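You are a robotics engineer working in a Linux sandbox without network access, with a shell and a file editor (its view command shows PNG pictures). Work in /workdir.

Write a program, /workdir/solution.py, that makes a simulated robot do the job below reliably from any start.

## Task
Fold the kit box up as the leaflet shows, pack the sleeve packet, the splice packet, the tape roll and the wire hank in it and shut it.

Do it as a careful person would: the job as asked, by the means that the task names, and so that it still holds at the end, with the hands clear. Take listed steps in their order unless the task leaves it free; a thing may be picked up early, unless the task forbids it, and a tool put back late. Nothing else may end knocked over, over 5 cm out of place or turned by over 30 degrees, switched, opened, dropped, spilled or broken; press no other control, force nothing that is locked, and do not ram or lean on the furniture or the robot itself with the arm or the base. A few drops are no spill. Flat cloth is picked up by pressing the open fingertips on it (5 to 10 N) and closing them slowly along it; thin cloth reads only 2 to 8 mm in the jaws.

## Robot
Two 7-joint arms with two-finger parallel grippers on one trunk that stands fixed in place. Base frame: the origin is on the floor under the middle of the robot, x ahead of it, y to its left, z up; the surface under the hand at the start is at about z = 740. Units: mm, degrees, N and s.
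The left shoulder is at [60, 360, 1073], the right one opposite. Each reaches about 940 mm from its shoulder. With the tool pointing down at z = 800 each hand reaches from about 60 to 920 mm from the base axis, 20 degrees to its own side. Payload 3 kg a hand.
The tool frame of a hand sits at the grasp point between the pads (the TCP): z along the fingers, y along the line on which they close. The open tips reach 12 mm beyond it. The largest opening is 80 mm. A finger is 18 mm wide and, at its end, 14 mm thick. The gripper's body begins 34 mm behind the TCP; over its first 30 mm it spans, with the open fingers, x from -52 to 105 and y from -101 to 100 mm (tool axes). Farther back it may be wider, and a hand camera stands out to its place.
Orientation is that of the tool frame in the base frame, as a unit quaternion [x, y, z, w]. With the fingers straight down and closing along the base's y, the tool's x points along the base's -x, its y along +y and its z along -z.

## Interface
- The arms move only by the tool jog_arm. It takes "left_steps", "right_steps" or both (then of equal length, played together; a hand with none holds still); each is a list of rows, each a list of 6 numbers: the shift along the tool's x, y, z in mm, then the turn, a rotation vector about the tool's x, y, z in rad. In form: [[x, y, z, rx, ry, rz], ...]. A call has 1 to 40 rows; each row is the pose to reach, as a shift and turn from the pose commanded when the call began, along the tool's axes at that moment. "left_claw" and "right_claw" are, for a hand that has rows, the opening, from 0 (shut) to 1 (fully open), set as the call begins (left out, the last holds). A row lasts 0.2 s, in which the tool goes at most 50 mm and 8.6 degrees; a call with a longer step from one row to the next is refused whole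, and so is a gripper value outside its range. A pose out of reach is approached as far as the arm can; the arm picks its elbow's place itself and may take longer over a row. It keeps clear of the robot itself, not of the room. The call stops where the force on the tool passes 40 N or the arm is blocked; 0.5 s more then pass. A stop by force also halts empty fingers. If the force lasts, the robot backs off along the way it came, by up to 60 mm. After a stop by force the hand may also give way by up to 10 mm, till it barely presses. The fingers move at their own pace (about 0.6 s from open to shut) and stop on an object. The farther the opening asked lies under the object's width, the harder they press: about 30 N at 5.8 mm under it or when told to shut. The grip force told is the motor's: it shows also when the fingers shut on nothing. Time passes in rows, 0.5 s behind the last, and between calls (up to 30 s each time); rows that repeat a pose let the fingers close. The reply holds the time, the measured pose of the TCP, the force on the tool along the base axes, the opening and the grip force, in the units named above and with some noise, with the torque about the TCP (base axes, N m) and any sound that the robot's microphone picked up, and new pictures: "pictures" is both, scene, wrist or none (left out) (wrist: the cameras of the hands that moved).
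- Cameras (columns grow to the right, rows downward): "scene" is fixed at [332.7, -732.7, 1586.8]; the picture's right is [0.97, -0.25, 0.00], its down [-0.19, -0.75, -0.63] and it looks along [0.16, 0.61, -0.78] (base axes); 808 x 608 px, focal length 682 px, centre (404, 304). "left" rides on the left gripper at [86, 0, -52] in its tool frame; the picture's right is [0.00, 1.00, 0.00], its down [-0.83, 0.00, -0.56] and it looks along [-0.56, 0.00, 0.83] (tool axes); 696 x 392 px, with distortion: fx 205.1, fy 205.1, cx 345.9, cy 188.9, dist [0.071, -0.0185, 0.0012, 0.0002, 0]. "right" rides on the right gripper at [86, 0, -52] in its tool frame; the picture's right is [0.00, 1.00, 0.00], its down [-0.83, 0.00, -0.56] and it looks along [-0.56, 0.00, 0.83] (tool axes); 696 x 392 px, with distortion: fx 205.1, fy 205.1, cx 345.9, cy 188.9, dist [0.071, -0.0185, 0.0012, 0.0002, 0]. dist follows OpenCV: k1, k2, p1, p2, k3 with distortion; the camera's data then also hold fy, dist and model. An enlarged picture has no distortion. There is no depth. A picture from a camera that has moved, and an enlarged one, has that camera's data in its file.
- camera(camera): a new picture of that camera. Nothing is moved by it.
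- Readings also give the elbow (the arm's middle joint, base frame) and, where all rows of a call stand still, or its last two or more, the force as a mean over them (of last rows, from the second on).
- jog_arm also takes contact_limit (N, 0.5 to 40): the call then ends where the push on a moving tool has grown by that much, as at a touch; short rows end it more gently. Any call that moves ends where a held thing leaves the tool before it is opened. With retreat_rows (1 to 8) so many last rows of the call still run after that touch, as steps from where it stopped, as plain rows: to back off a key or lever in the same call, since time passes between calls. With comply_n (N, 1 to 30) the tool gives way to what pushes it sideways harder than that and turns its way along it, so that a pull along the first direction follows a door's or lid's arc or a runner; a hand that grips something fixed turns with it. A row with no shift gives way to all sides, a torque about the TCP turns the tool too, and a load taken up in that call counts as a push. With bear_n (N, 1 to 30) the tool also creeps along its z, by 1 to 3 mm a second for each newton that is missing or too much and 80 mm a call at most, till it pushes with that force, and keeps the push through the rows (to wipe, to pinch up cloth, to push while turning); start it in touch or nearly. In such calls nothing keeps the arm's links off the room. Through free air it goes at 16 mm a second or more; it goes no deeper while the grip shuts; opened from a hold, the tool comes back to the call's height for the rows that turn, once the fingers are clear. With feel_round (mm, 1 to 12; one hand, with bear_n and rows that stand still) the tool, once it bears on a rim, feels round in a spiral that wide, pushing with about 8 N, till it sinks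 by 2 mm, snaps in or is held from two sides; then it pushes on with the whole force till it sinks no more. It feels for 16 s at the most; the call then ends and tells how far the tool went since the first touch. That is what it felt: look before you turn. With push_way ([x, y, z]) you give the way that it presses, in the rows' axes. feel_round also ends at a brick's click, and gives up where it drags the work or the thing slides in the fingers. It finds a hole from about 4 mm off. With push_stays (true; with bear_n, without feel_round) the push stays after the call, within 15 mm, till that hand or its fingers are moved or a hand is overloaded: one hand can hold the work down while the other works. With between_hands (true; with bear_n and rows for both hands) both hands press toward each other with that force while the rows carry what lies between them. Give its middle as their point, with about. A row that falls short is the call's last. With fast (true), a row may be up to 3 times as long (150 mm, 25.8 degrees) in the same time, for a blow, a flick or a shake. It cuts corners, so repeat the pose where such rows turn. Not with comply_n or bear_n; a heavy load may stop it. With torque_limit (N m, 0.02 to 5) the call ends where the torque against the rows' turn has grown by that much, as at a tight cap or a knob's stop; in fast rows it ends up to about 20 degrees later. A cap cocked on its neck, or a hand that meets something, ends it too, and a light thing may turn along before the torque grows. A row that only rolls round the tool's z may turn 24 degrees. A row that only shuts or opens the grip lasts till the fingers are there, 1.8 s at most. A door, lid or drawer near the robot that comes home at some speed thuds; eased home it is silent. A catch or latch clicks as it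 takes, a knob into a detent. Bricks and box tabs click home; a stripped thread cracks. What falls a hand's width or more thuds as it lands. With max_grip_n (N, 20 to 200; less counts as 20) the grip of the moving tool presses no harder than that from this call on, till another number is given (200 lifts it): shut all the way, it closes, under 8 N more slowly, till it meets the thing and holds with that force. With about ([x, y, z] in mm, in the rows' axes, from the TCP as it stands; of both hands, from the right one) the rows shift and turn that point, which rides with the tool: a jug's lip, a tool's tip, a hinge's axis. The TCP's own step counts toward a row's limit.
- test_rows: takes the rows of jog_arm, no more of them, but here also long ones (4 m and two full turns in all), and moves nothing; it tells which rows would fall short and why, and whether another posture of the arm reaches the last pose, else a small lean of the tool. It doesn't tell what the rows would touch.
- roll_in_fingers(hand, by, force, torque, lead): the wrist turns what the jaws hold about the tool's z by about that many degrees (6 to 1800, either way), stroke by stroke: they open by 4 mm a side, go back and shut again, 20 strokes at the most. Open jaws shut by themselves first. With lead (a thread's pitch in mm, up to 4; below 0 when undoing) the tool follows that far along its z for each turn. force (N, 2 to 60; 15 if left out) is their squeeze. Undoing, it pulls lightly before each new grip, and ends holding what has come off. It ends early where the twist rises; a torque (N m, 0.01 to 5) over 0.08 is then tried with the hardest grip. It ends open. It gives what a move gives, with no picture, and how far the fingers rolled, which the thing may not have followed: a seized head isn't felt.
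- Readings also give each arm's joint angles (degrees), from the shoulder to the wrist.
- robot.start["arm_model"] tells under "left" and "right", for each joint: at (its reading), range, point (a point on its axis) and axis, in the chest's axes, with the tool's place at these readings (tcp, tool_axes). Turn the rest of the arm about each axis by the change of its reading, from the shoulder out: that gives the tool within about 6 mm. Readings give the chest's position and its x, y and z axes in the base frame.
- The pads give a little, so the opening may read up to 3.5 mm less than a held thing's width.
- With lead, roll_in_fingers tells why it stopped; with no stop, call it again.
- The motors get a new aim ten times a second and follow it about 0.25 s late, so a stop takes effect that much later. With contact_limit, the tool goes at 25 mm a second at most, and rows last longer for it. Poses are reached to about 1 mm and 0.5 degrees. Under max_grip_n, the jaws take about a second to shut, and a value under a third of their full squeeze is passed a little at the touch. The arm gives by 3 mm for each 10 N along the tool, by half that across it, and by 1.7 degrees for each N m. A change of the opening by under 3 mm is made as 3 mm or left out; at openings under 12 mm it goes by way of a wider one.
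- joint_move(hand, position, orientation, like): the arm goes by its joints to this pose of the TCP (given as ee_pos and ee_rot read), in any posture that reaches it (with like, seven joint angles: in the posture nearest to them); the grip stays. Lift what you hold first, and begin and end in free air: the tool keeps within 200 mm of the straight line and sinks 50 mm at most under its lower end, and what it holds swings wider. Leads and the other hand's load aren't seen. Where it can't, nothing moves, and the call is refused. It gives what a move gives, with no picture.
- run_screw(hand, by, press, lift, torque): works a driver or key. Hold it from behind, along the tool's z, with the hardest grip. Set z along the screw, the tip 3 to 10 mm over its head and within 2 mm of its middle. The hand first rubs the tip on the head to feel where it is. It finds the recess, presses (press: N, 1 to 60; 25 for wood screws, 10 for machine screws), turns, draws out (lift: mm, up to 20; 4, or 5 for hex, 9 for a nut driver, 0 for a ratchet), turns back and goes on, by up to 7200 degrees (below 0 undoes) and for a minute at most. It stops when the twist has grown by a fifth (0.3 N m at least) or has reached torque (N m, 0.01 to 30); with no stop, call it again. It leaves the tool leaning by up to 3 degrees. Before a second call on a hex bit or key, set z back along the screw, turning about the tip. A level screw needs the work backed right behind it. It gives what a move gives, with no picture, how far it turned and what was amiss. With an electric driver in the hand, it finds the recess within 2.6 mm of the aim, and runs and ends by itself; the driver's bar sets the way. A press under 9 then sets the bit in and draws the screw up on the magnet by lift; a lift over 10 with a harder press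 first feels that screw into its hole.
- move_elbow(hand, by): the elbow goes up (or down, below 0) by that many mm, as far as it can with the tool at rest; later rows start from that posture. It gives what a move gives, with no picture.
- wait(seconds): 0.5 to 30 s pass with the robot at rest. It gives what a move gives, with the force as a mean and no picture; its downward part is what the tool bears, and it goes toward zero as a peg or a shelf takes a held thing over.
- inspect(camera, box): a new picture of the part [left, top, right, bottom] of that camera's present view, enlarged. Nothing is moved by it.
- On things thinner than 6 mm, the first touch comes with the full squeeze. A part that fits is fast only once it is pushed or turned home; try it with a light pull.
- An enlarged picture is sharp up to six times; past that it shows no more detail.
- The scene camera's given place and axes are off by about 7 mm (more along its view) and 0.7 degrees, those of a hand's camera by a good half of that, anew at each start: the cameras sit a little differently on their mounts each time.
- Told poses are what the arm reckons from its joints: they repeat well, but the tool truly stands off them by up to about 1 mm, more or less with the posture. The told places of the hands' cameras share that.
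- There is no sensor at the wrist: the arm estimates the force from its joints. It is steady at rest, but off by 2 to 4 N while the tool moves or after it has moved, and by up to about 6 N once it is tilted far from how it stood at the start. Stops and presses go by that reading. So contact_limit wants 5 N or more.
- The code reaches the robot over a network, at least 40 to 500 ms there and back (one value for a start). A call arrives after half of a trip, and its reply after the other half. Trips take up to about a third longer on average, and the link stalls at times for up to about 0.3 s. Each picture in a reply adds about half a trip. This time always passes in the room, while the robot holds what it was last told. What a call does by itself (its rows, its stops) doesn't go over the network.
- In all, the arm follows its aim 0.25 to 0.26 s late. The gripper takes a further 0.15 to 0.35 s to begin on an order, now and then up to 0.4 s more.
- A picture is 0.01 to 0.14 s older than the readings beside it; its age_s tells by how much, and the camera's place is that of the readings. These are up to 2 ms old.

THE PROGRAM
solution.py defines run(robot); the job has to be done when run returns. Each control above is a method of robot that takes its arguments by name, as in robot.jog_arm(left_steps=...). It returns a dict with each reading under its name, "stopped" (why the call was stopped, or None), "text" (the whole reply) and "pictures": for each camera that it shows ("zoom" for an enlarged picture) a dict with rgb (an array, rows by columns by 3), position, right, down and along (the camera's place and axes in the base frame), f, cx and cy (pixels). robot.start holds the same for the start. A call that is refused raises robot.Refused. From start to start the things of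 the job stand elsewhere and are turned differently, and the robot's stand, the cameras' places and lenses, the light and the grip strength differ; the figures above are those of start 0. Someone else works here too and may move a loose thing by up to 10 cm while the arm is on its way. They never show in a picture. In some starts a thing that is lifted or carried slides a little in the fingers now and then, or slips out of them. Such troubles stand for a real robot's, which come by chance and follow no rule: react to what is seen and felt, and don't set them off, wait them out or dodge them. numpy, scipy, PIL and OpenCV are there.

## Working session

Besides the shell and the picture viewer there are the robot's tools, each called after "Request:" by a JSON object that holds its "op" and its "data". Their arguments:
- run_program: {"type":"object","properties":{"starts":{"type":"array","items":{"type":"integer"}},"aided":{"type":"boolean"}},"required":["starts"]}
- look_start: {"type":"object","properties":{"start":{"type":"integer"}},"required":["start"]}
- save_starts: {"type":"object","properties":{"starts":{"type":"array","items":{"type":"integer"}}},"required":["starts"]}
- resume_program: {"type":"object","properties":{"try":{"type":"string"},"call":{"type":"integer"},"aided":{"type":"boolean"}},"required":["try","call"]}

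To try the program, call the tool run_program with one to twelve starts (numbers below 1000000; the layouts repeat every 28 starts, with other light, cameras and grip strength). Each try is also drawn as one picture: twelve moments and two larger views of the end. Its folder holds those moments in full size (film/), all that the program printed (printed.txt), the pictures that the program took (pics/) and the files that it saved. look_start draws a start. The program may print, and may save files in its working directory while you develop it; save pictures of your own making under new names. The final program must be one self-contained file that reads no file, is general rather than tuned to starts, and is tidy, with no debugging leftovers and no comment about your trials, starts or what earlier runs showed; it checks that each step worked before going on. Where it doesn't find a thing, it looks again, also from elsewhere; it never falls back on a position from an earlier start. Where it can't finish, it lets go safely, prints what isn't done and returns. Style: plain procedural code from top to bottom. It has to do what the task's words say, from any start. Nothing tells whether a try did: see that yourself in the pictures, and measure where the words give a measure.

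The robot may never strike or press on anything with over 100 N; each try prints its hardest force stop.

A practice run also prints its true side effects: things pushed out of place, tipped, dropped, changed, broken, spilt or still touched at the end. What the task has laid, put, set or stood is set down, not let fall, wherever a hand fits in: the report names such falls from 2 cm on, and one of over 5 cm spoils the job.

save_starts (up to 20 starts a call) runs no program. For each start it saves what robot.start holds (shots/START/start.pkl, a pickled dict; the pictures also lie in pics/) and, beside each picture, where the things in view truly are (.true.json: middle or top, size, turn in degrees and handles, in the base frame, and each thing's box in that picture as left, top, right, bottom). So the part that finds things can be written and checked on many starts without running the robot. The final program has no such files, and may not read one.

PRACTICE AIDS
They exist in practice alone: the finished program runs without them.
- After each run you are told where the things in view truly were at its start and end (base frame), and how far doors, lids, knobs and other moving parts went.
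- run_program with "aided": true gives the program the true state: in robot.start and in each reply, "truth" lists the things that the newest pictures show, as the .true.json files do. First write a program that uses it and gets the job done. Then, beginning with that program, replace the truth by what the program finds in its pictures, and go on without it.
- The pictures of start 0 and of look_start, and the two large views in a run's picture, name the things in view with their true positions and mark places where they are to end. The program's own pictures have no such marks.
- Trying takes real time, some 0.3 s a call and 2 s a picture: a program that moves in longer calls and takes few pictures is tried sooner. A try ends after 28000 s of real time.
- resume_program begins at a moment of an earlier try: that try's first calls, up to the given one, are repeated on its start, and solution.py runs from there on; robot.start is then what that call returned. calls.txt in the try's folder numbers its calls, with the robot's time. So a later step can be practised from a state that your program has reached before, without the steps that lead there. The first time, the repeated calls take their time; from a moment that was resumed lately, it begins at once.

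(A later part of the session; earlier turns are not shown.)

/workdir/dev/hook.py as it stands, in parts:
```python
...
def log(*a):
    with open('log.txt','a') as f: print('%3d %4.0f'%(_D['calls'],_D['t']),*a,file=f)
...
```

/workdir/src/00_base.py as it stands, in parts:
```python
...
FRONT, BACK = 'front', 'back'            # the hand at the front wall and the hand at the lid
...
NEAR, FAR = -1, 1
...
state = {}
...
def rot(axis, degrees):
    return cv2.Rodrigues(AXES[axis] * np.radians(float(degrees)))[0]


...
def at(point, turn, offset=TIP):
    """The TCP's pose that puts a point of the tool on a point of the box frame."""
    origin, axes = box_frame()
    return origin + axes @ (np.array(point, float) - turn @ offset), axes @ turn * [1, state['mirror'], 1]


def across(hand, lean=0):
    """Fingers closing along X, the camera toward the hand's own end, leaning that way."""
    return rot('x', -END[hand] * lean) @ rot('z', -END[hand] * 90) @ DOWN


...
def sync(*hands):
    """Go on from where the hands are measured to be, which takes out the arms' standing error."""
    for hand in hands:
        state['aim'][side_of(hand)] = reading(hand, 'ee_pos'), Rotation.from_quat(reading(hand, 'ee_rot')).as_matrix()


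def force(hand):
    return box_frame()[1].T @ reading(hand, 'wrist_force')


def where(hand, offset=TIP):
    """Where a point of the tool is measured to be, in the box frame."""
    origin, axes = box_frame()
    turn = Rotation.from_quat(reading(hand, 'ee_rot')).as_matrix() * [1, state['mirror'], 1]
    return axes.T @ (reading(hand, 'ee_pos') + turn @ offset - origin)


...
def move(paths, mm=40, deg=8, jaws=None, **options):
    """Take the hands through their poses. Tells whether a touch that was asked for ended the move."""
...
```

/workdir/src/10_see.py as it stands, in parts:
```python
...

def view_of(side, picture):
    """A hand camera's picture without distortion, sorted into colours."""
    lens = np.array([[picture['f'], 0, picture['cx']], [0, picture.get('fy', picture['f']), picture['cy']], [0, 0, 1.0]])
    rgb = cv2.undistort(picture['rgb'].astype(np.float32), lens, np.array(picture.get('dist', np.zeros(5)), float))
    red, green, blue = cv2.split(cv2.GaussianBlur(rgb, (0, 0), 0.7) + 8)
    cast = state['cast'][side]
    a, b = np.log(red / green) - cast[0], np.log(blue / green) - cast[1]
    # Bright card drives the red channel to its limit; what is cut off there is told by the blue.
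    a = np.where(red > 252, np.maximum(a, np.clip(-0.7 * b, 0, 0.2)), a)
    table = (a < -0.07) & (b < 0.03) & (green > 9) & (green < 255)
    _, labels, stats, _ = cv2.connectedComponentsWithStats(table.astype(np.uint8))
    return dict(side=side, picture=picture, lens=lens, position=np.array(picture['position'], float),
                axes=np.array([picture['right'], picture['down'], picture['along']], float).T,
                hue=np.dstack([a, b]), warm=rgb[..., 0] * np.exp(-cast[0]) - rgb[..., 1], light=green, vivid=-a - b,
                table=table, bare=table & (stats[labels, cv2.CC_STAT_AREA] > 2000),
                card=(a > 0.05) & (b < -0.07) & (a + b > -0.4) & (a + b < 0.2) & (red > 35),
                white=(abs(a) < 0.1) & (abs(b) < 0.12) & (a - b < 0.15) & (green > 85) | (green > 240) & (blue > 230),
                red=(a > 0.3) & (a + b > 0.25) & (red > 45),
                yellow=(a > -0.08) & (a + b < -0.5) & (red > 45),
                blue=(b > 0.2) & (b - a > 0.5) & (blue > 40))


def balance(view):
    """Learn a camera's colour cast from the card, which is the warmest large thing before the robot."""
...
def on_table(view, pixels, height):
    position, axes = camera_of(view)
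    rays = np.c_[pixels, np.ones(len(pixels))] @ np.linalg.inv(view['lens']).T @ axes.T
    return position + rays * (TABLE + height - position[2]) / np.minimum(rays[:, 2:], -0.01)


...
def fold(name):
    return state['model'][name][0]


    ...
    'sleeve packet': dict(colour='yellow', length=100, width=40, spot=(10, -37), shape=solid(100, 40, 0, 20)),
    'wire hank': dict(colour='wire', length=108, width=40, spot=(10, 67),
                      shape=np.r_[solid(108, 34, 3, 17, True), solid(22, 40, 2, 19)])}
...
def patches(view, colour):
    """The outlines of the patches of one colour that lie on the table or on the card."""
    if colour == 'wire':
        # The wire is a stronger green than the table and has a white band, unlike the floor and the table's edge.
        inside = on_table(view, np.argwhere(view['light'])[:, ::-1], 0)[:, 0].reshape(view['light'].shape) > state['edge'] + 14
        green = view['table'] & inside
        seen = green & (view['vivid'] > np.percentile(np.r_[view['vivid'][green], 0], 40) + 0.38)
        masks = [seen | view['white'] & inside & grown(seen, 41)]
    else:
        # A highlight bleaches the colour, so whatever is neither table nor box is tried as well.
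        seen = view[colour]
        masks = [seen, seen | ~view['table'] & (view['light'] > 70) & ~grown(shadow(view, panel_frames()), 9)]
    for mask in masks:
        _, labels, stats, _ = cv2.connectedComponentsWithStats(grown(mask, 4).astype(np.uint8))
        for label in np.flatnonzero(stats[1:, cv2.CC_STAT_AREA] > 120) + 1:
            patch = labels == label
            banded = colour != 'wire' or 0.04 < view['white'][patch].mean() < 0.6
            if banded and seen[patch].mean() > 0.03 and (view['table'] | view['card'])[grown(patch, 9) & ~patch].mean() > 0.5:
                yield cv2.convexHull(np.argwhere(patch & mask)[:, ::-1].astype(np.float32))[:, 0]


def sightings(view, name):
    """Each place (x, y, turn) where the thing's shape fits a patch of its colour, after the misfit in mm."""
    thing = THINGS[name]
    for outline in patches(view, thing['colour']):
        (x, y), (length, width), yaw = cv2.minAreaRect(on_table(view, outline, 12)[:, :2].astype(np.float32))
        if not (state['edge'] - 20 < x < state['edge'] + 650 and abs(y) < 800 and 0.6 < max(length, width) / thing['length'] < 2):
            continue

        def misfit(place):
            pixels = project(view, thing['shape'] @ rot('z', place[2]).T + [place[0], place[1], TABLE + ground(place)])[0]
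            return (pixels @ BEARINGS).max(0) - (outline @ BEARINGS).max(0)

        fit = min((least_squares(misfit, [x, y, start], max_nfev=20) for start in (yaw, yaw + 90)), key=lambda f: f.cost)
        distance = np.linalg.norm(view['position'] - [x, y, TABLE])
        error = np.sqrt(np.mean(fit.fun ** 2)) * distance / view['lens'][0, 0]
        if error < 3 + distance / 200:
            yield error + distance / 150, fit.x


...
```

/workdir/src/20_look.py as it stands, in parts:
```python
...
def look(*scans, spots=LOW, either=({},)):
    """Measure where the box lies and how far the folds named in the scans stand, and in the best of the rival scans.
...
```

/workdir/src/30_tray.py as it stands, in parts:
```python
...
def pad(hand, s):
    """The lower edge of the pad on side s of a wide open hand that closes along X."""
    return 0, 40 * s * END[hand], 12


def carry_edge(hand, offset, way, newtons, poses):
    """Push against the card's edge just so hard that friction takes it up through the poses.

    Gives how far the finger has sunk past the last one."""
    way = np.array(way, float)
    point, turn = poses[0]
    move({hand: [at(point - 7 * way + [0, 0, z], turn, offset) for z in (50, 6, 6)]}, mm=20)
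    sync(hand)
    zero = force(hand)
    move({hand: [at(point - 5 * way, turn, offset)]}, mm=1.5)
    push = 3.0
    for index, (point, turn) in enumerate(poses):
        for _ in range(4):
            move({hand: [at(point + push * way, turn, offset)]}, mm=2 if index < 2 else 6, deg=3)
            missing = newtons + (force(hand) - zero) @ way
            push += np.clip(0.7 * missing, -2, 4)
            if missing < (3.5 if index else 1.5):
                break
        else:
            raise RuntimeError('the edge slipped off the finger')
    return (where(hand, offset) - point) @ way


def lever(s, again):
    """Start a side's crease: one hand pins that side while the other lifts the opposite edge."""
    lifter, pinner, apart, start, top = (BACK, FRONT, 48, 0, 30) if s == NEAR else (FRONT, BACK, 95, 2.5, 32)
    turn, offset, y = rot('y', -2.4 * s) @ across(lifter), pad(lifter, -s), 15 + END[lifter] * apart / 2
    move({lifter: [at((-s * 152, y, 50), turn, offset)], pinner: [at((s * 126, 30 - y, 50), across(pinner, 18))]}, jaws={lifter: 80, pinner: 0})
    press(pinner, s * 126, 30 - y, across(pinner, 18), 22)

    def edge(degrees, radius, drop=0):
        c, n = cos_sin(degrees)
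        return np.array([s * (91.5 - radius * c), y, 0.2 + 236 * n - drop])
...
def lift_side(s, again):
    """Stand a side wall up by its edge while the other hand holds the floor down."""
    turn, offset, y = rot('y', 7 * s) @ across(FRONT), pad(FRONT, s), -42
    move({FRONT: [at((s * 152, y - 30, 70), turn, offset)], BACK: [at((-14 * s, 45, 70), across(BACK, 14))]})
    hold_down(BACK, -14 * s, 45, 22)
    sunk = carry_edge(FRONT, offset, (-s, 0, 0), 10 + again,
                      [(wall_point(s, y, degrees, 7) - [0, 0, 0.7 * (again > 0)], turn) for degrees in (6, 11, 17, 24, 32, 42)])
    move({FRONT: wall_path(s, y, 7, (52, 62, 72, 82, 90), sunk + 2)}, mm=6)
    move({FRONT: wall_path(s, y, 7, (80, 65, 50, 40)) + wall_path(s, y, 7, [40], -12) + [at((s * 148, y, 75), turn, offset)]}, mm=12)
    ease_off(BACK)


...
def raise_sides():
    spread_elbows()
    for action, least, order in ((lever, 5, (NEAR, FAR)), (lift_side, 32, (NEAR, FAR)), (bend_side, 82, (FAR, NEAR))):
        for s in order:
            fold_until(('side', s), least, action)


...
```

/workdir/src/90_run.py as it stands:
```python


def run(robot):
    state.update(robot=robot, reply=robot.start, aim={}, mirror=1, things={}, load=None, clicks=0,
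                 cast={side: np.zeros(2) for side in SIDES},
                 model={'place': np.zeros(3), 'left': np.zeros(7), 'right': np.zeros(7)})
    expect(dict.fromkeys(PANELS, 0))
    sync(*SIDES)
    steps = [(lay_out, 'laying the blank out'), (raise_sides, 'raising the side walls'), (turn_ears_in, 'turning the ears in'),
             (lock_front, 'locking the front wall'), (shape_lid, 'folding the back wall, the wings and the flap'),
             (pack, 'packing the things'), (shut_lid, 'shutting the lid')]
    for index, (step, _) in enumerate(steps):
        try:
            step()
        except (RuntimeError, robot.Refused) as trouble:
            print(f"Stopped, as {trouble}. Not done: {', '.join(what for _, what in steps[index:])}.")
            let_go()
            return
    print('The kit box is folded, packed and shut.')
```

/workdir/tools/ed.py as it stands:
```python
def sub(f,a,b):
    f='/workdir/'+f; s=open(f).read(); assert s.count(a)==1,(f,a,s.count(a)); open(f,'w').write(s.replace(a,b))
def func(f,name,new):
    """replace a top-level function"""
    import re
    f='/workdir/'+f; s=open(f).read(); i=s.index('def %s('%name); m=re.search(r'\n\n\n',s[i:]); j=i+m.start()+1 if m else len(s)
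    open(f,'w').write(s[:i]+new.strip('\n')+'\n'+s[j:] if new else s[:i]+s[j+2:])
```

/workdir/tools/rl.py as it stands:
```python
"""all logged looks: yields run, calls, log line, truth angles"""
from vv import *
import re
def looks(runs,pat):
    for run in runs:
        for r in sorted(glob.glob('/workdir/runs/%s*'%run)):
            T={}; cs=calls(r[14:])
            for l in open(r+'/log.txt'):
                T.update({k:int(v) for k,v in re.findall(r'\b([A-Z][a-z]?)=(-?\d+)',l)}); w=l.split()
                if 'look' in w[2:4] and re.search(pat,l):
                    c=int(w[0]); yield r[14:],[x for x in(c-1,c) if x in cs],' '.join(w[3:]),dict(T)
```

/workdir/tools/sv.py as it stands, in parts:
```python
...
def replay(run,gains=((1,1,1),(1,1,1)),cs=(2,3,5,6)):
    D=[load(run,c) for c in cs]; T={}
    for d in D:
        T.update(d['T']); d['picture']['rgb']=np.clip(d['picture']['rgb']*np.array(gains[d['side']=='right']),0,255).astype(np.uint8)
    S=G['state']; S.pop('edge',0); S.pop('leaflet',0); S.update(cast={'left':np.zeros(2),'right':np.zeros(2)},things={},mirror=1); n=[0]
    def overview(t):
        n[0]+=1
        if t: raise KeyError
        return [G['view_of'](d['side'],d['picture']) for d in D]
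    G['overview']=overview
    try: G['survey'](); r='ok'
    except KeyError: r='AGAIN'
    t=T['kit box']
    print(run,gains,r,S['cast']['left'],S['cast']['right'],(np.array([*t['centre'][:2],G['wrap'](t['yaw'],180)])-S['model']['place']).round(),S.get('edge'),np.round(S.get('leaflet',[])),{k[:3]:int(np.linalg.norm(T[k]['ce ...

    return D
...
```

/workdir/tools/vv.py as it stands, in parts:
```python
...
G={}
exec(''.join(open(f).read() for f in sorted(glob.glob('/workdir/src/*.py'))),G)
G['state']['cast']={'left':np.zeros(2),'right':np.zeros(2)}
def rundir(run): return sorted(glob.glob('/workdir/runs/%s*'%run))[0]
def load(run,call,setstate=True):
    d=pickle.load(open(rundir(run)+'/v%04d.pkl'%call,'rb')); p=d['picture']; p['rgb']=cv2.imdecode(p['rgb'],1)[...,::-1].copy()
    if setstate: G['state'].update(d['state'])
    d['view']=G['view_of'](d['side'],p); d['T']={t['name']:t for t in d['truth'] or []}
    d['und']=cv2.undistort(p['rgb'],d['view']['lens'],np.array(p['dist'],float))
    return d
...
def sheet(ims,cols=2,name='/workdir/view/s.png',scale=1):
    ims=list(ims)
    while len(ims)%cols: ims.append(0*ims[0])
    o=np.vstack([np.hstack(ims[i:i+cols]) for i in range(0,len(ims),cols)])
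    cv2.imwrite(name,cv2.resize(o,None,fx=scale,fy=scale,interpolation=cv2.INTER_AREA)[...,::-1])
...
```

View /workdir/view/s.png

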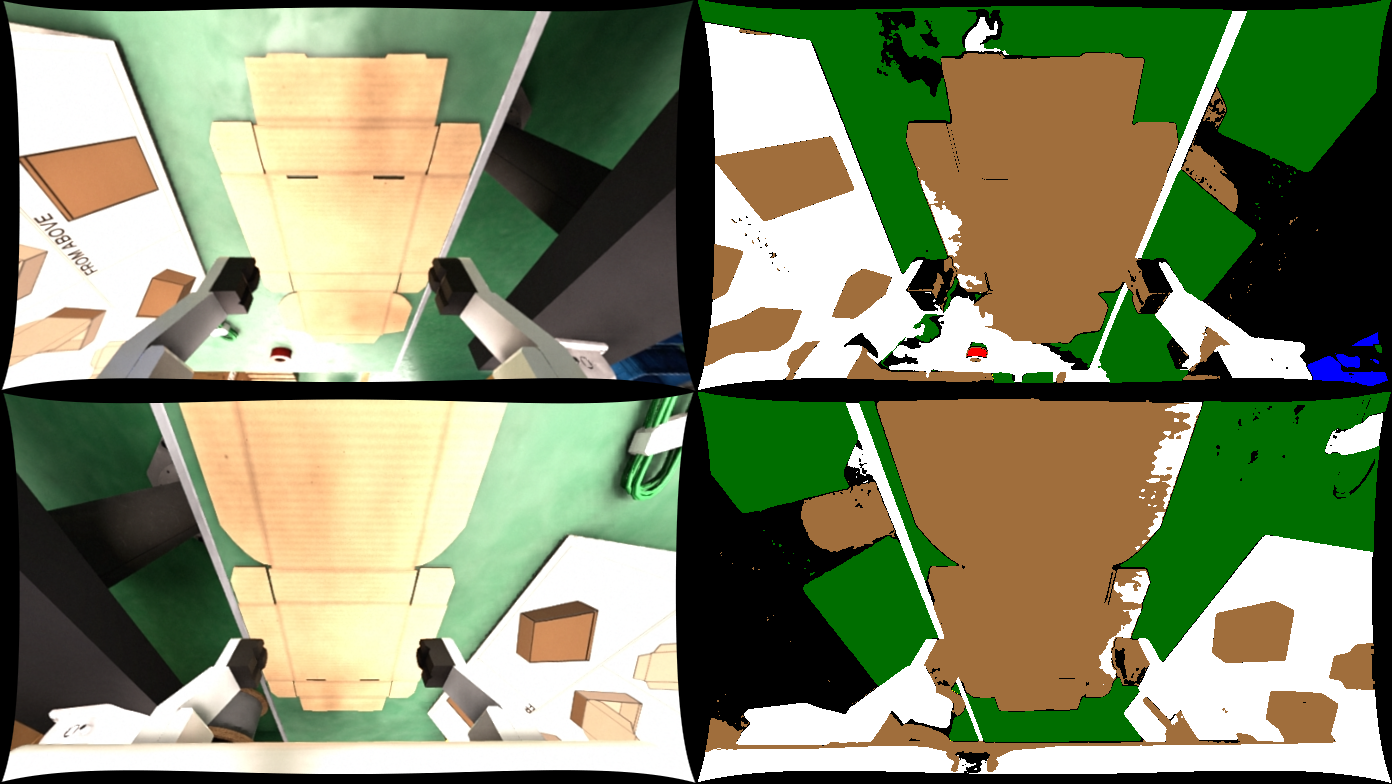

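```bash
cd /workdir/tools && cat > e.py <<'E'
from ed import *
func('src/10_see.py','view_of','''
def view_of(side, picture):
    """A hand camera's picture without distortion, sorted into colours."""
    lens = np.array([[picture['f'], 0, picture['cx']], [0, picture.get('fy', picture['f']), picture['cy']], [0, 0, 1.0]])
    view = dict(side=side, picture=picture, lens=lens, position=np.array(picture['position'], float),
                axes=np.array([picture['right'], picture['down'], picture['along']], float).T)
    rgb = cv2.undistort(picture['rgb'].astype(np.float32), lens, np.array(picture.get('dist', np.zeros(5)), float))
    red, green, blue = cv2.split(cv2.GaussianBlur(rgb, (0, 0), 0.7) + 8)
    cast = state['cast'][side]
    a, b = np.log(red / green) - cast[0], np.log(blue / green) - cast[1]
    # Bright card drives the red channel to its limit; what is cut off there is told by the blue.
    a = np.where(red > 252, np.maximum(a, np.clip(-0.7 * b, 0, 0.2)), a)
    from_edge = on_table(view, np.argwhere(green)[:, ::-1], 0)[:, 0].reshape(green.shape) - state['edge']
    white = (abs(a) < 0.1) & (abs(b) < 0.12) & (a - b < 0.15) & (green > 85) | (green > 240) & (blue > 240)
    table = (a < -0.07) & (b < 0.03) & (green > 9) & (green < 255) | white & (abs(from_edge) < 18)
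    _, labels, stats, _ = cv2.connectedComponentsWithStats(table.astype(np.uint8))
    return dict(view, hue=np.dstack([a, b]), warm=rgb[..., 0] * np.exp(-cast[0]) - rgb[..., 1], light=green, vivid=-a - b,
                inside=from_edge > 14, white=white, table=table, bare=table & (stats[labels, cv2.CC_STAT_AREA] > 2000),
                card=(a > 0.05) & (b < -0.07) & (a + b > -0.4) & (a + b < 0.2) & (red > 35) & ~white,
                red=(a > 0.3) & (a + b > 0.25) & (red > 45),
                yellow=(a > -0.08) & (a + b < -0.5) & (red > 45),
                blue=(b > 0.2) & (b - a > 0.5) & (blue > 40))
''')
sub('src/10_see.py',"""        inside = on_table(view, np.argwhere(view['light'])[:, ::-1], 0)[:, 0].reshape(view['light'].shape) > state['edge'] + 14
        green = view['table'] & inside
""","""        green = view['table'] & view['inside']
""")
sub('src/10_see.py',"view['white'] & inside &","view['white'] & view['inside'] &")
sub('src/90_run.py',"clicks=0,","clicks=0, edge=0,")
sub('tools/vv.py',"G['state']['cast']=","G['state']['edge']=0; G['state']['cast']=")
sub('tools/sv.py',"S.pop('edge',0);","S['edge']=0;")
func('src/30_tray.py','carry_edge','''
def carry_edge(hand, offset, way, newtons, poses):
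    """Push against the card's edge just so hard that friction takes it up through the poses.

    Gives how far the finger has sunk past the last one."""
    def lean_on(point, turn, push, slack, tries, mm):
        for _ in range(tries):
            move({hand: [at(point + push * way, turn, offset)]}, mm=mm, deg=3)
            missing = newtons + (force(hand) - zero) @ way
            push += np.clip(0.7 * missing, -2, 4)
            if missing < slack:
                return push
        raise RuntimeError('the edge slipped off the finger')

    way = np.array(way, float)
    point, turn = poses[0]
    move({hand: [at(point - 7 * way + [0, 0, z], turn, offset) for z in (50, 6, 6)]}, mm=20)
    sync(hand)
    zero = force(hand)
    lower = np.zeros(3)
    for _ in range(3):
        # The card is thin, so a finger that has ridden up on the way is set again.
        move({hand: [at(point - 5 * way, turn, offset)]}, mm=1.5)
        push = lean_on(point - lower, turn, 3.0, 1.5, 7, 2)
        excess = where(hand, offset)[2] - point[2]
        if excess < 1.1:
            break
        lower[2] += excess - 0.6
    for index, (point, turn) in enumerate(poses[1:]):
        push = lean_on(point, turn, push, 3, 4, 6 if index else 2)
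    return (where(hand, offset) - point) @ way
''')
sub('src/30_tray.py','''    turn, offset, y = rot('y', 7 * s) @ across(FRONT), pad(FRONT, s), -42
''','''    if fold(('side', s)) < 3 and fold(('side', -s)) < 20:
        lever(s, again)
        look()
    turn, offset, y = rot('y', 7 * s) @ across(FRONT), pad(FRONT, s), -42
''')
E
python e.py; python - <<'E'
from rl import *
for r,cs,l,T in looks(['060','062','066'],'look +side'):
    s=int(l[4:6]); name=('side',s); D=[load(r,c) for c in cs]; it=iter([d['view'] for d in D]*3); G.update(move=lambda *a,**k:0,sync=lambda *a:0,snapshot=lambda h:next(it))
    V=G['look']({name:range(120,-1,-5)}); c,b=G['overlap'](V); t=T.get('LR'[(s>0)==(G['state']['mirror']>0)]+'s')
    print(r[9:],s,t,l.split()[0][7:],round(G['fold'](name)),'%.1f'%(100*b/c),end=' | ')
E
python sv.py "[((1,1,1),)*2]" | cut -c1-175 | sed 's/((.*)) //' | tr -s ' '
```

```text
31 -1 7 11 5 0.0 | 31 1 7 7 7 0.1 | 31 -1 48 46 49 0.1 | 31 1 46 47 48 0.1 | 31 1 82 83 83 0.1 | 31 -1 84 85 85 0.1 | 33 -1 7 7 6 0.4 | 33 1 6 6 6 0.2 | 33 -1 47 48 49 0.4 | 33 1 46 50 50 0.4 | 33 1 81 82 82 0.4 | 33 -1 84 85 85 0.4 | 41 -1 7 6 6 0.2 | 41 1 6 7 7 0.2 | 41 -1 44 46 46 0.4 | 41 1 46 50 50 0.4 | 41 1 82 83 83 0.4 | 41 -1 84 84 84 0.3 | 37 -1 7 6 6 0.2 | 37 1 7 7 7 0.2 | 37 -1 47 51 51 0.2 | 37 1 47 49 49 0.2 | 37 1 82 82 82 0.3 | 37 -1 85 85 85 0.3 | 48 -1 7 6 4 0.3 | 48 1 6 6 6 0.2 | 48 -1 46 46 47 0.3 | 48 1 45 48 49 0.5 | 48 1 81 82 82 0.4 | 48 -1 84 85 85 0.3 | 50 -1 7 10 7 0.7 | 50 1 6 6 6 0.5 | 50 -1 47 48 49 0.6 | 50 1 45 49 49 0.6 | 50 1 80 82 82 0.6 | 50 -1 84 84 84 0.7 | 113 -1 7 7 7 0.2 | 113 1 6 7 7 0.2 | 113 -1 47 49 49 0.2 | 113 1 45 47 47 0.2 | 113 1 81 82 82 0.2 | 113 -1 84 84 84 0.3 | 149 -1 7 6 6 0.2 | 149 1 6 6 6 0.2 | 149 -1 46 50 50 0.2 | 149 1 44 45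 45 0.2 | 149 1 82 82 82 0.2 | 149 -1 82 83 83 0.3 | 50 -1 7 10 8 0.5 | 50 1 6 6 6 0.3 | 50 -1 16 16 16 0.4 | 50 -1 48 48 51 0.3 | 50 1 45 49 49 0.4 | 50 1 82 83 83 0.4 | 50 -1 85 85 85 0.4 | 61 -1 None 12 -1 0.3 | 61 1 7 6 6 1.2 | 61 -1 None -1 -1 0.4 | 61 -1 1 0 0 0.3 | 61 -1 1 -1 -1 0.3 | 61 -1 1 0 0 0.3 | 055_start12 ok [-0.01 0.02] [-0.03 0.03] [1. 2. 0.] 255.0 [675. 115. -7.] {'tap': 4, 'spl': 4, 'sle': 1, 'wir': 3}
055_start3 ok [-0.01 0.02] [0. 0.02] [-2. 3. 0.] 405.0 [ 865. -160. 5.] {'tap': 6, 'spl': 8, 'sle': 7, 'wir': 6}
051_start10 ok [ 0.01 -0.02] [ 0. -0.02] [-3. -5. 0.] 400.0 [800. -40. 0.] {'tap': 9, 'spl': 9, 'sle': 9, 'wir': 11}
054_start19 ok [ 0.04 -0.05] [ 0.03 -0.05] [ 4. -3. -0.] 400.0 [850. -55. 9.] {'tap': 1, 'spl': 5, 'sle': 8, 'wir': 0}
060_start31 ok [-0.01 0.01] [-0.01 0.01] [ 3. 10. 0.] 400.0 [ 855. -165. 4.] {'tap': 5, 'spl': 5, 'sle': 5, 'wir': 5}
060_start33 ok [-0.01 -0.02] [ 0. -0.03] [-1. -1. -0.] 410.0 [775. -95. -8.] {'tap': 1, 'spl': 3, 'sle': 3, 'wir': 6}
060_start41 ok [-0.02 0. ] [-0.03 0.01] [-1. -2. 0.] 255.0 [675. 30. 13.] {'tap': 4, 'spl': 4, 'sle': 2, 'wir': 2}
062_start37 ok [ 0.01 -0.01] [ 0. -0.] [ 0. -4. 0.] 355.0 [ 795. -100. -5.] {'tap': 4, 'spl': 8, 'sle': 4, 'wir': 2}
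062_start48 ok [-0. 0.01] [-0.02 0.01] [4. 8. 0.] 450.0 [870. -65. 2.] {'tap': 4, 'spl': 6, 'sle': 8, 'wir': 6}
062_start50 AGAIN [-0.04 0.01] [-0.03 0.02] [-3. 0. -1.] 455.0 [880. 5. 9.] {'tap': 5, 'spl': 6, 'sle': 4}
062_start61 ok [ 0. -0.] [ 0.01 -0.02] [ 1. 3. -0.] 405.0 [ 780. -100. -8.] {'tap': 6, 'spl': 4, 'sle': 5, 'wir': 11}
062_start61 ok [ 0.01 -0.02] [ 0.01 -0.02] [ 0. 3. -0.] 405.0 [785. -85. -8.] {'tap': 6, 'spl': 4, 'sle': 6, 'wir': 11}
```

```bash
cd /workdir/tools && python - <<'E'
from ed import *
sub('src/30_tray.py',"(lever, 5, (NEAR","(lever, 4, (NEAR")
from sv import *
ims=[]
for run in('062_start50','060_start41'):
  D=replay(run); T={}; [T.update(d['T']) for d in D]
  for d in (D[0],D[2]):
    v=G['view_of'](d['side'],d['picture']); px=G['project'](v,np.array(T['wire hank']['centre']))[0].astype(int)
    g=v['table']&v['inside']; seen=g&(v['vivid']>np.percentile(v['vivid'][g],40)+.38); m=np.dstack([seen,v['white']&v['inside']&G['grown'](seen,41),~v['inside']]).astype(np.uint8)*255
    cut=lambda im:cv2.resize(cv2.getRectSubPix(im,(90,70),tuple(map(float,px))),None,fx=3,fy=3,interpolation=0)
    ims+=[cut(d['und']),cut(m)]; print(list(G['sightings'](v,'wire hank')))
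sheet(ims,4)
E
```

```text
062_start50 ((1, 1, 1), (1, 1, 1)) AGAIN [-0.04  0.01] [-0.03  0.02] [-3.  0. -1.] 455.0 [880.   5.   9.] {'tap': 5, 'spl': 6, 'sle': 4}
[]
[(np.float64(6.451982571815995), array([493.6 , 309.11, 255.67]))]
060_start41 ((1, 1, 1), (1, 1, 1)) ok [-0.02  0.  ] [-0.03  0.01] [-1. -2.  0.] 255.0 [675.  30.  13.] {'tap': 4, 'spl': 4, 'sle': 2, 'wir': 2}
[(np.float64(8.870050942706833), array([389.19, 540.79, 150.73]))]
[]
```

View /workdir/view/s.png

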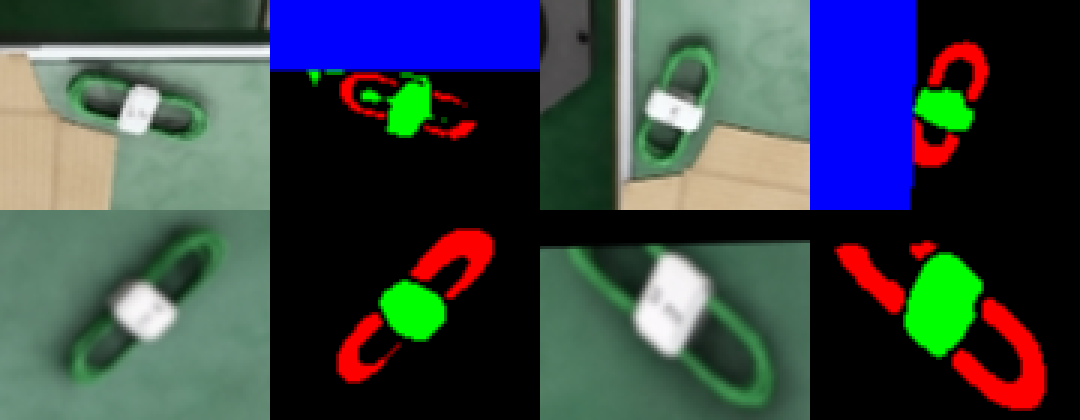

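```bash
cd /workdir; ls; wc -l src/*.py
```

```text
dev
pics
runs
shots
solution.py
src
src_052
start0
tools
view
  206 src/00_base.py
  379 src/10_see.py
  384 src/20_look.py
  256 src/30_tray.py
  179 src/40_lid.py
   39 src/50_pack.py
   90 src/60_shut.py
   19 src/90_run.py
 1552 total
```

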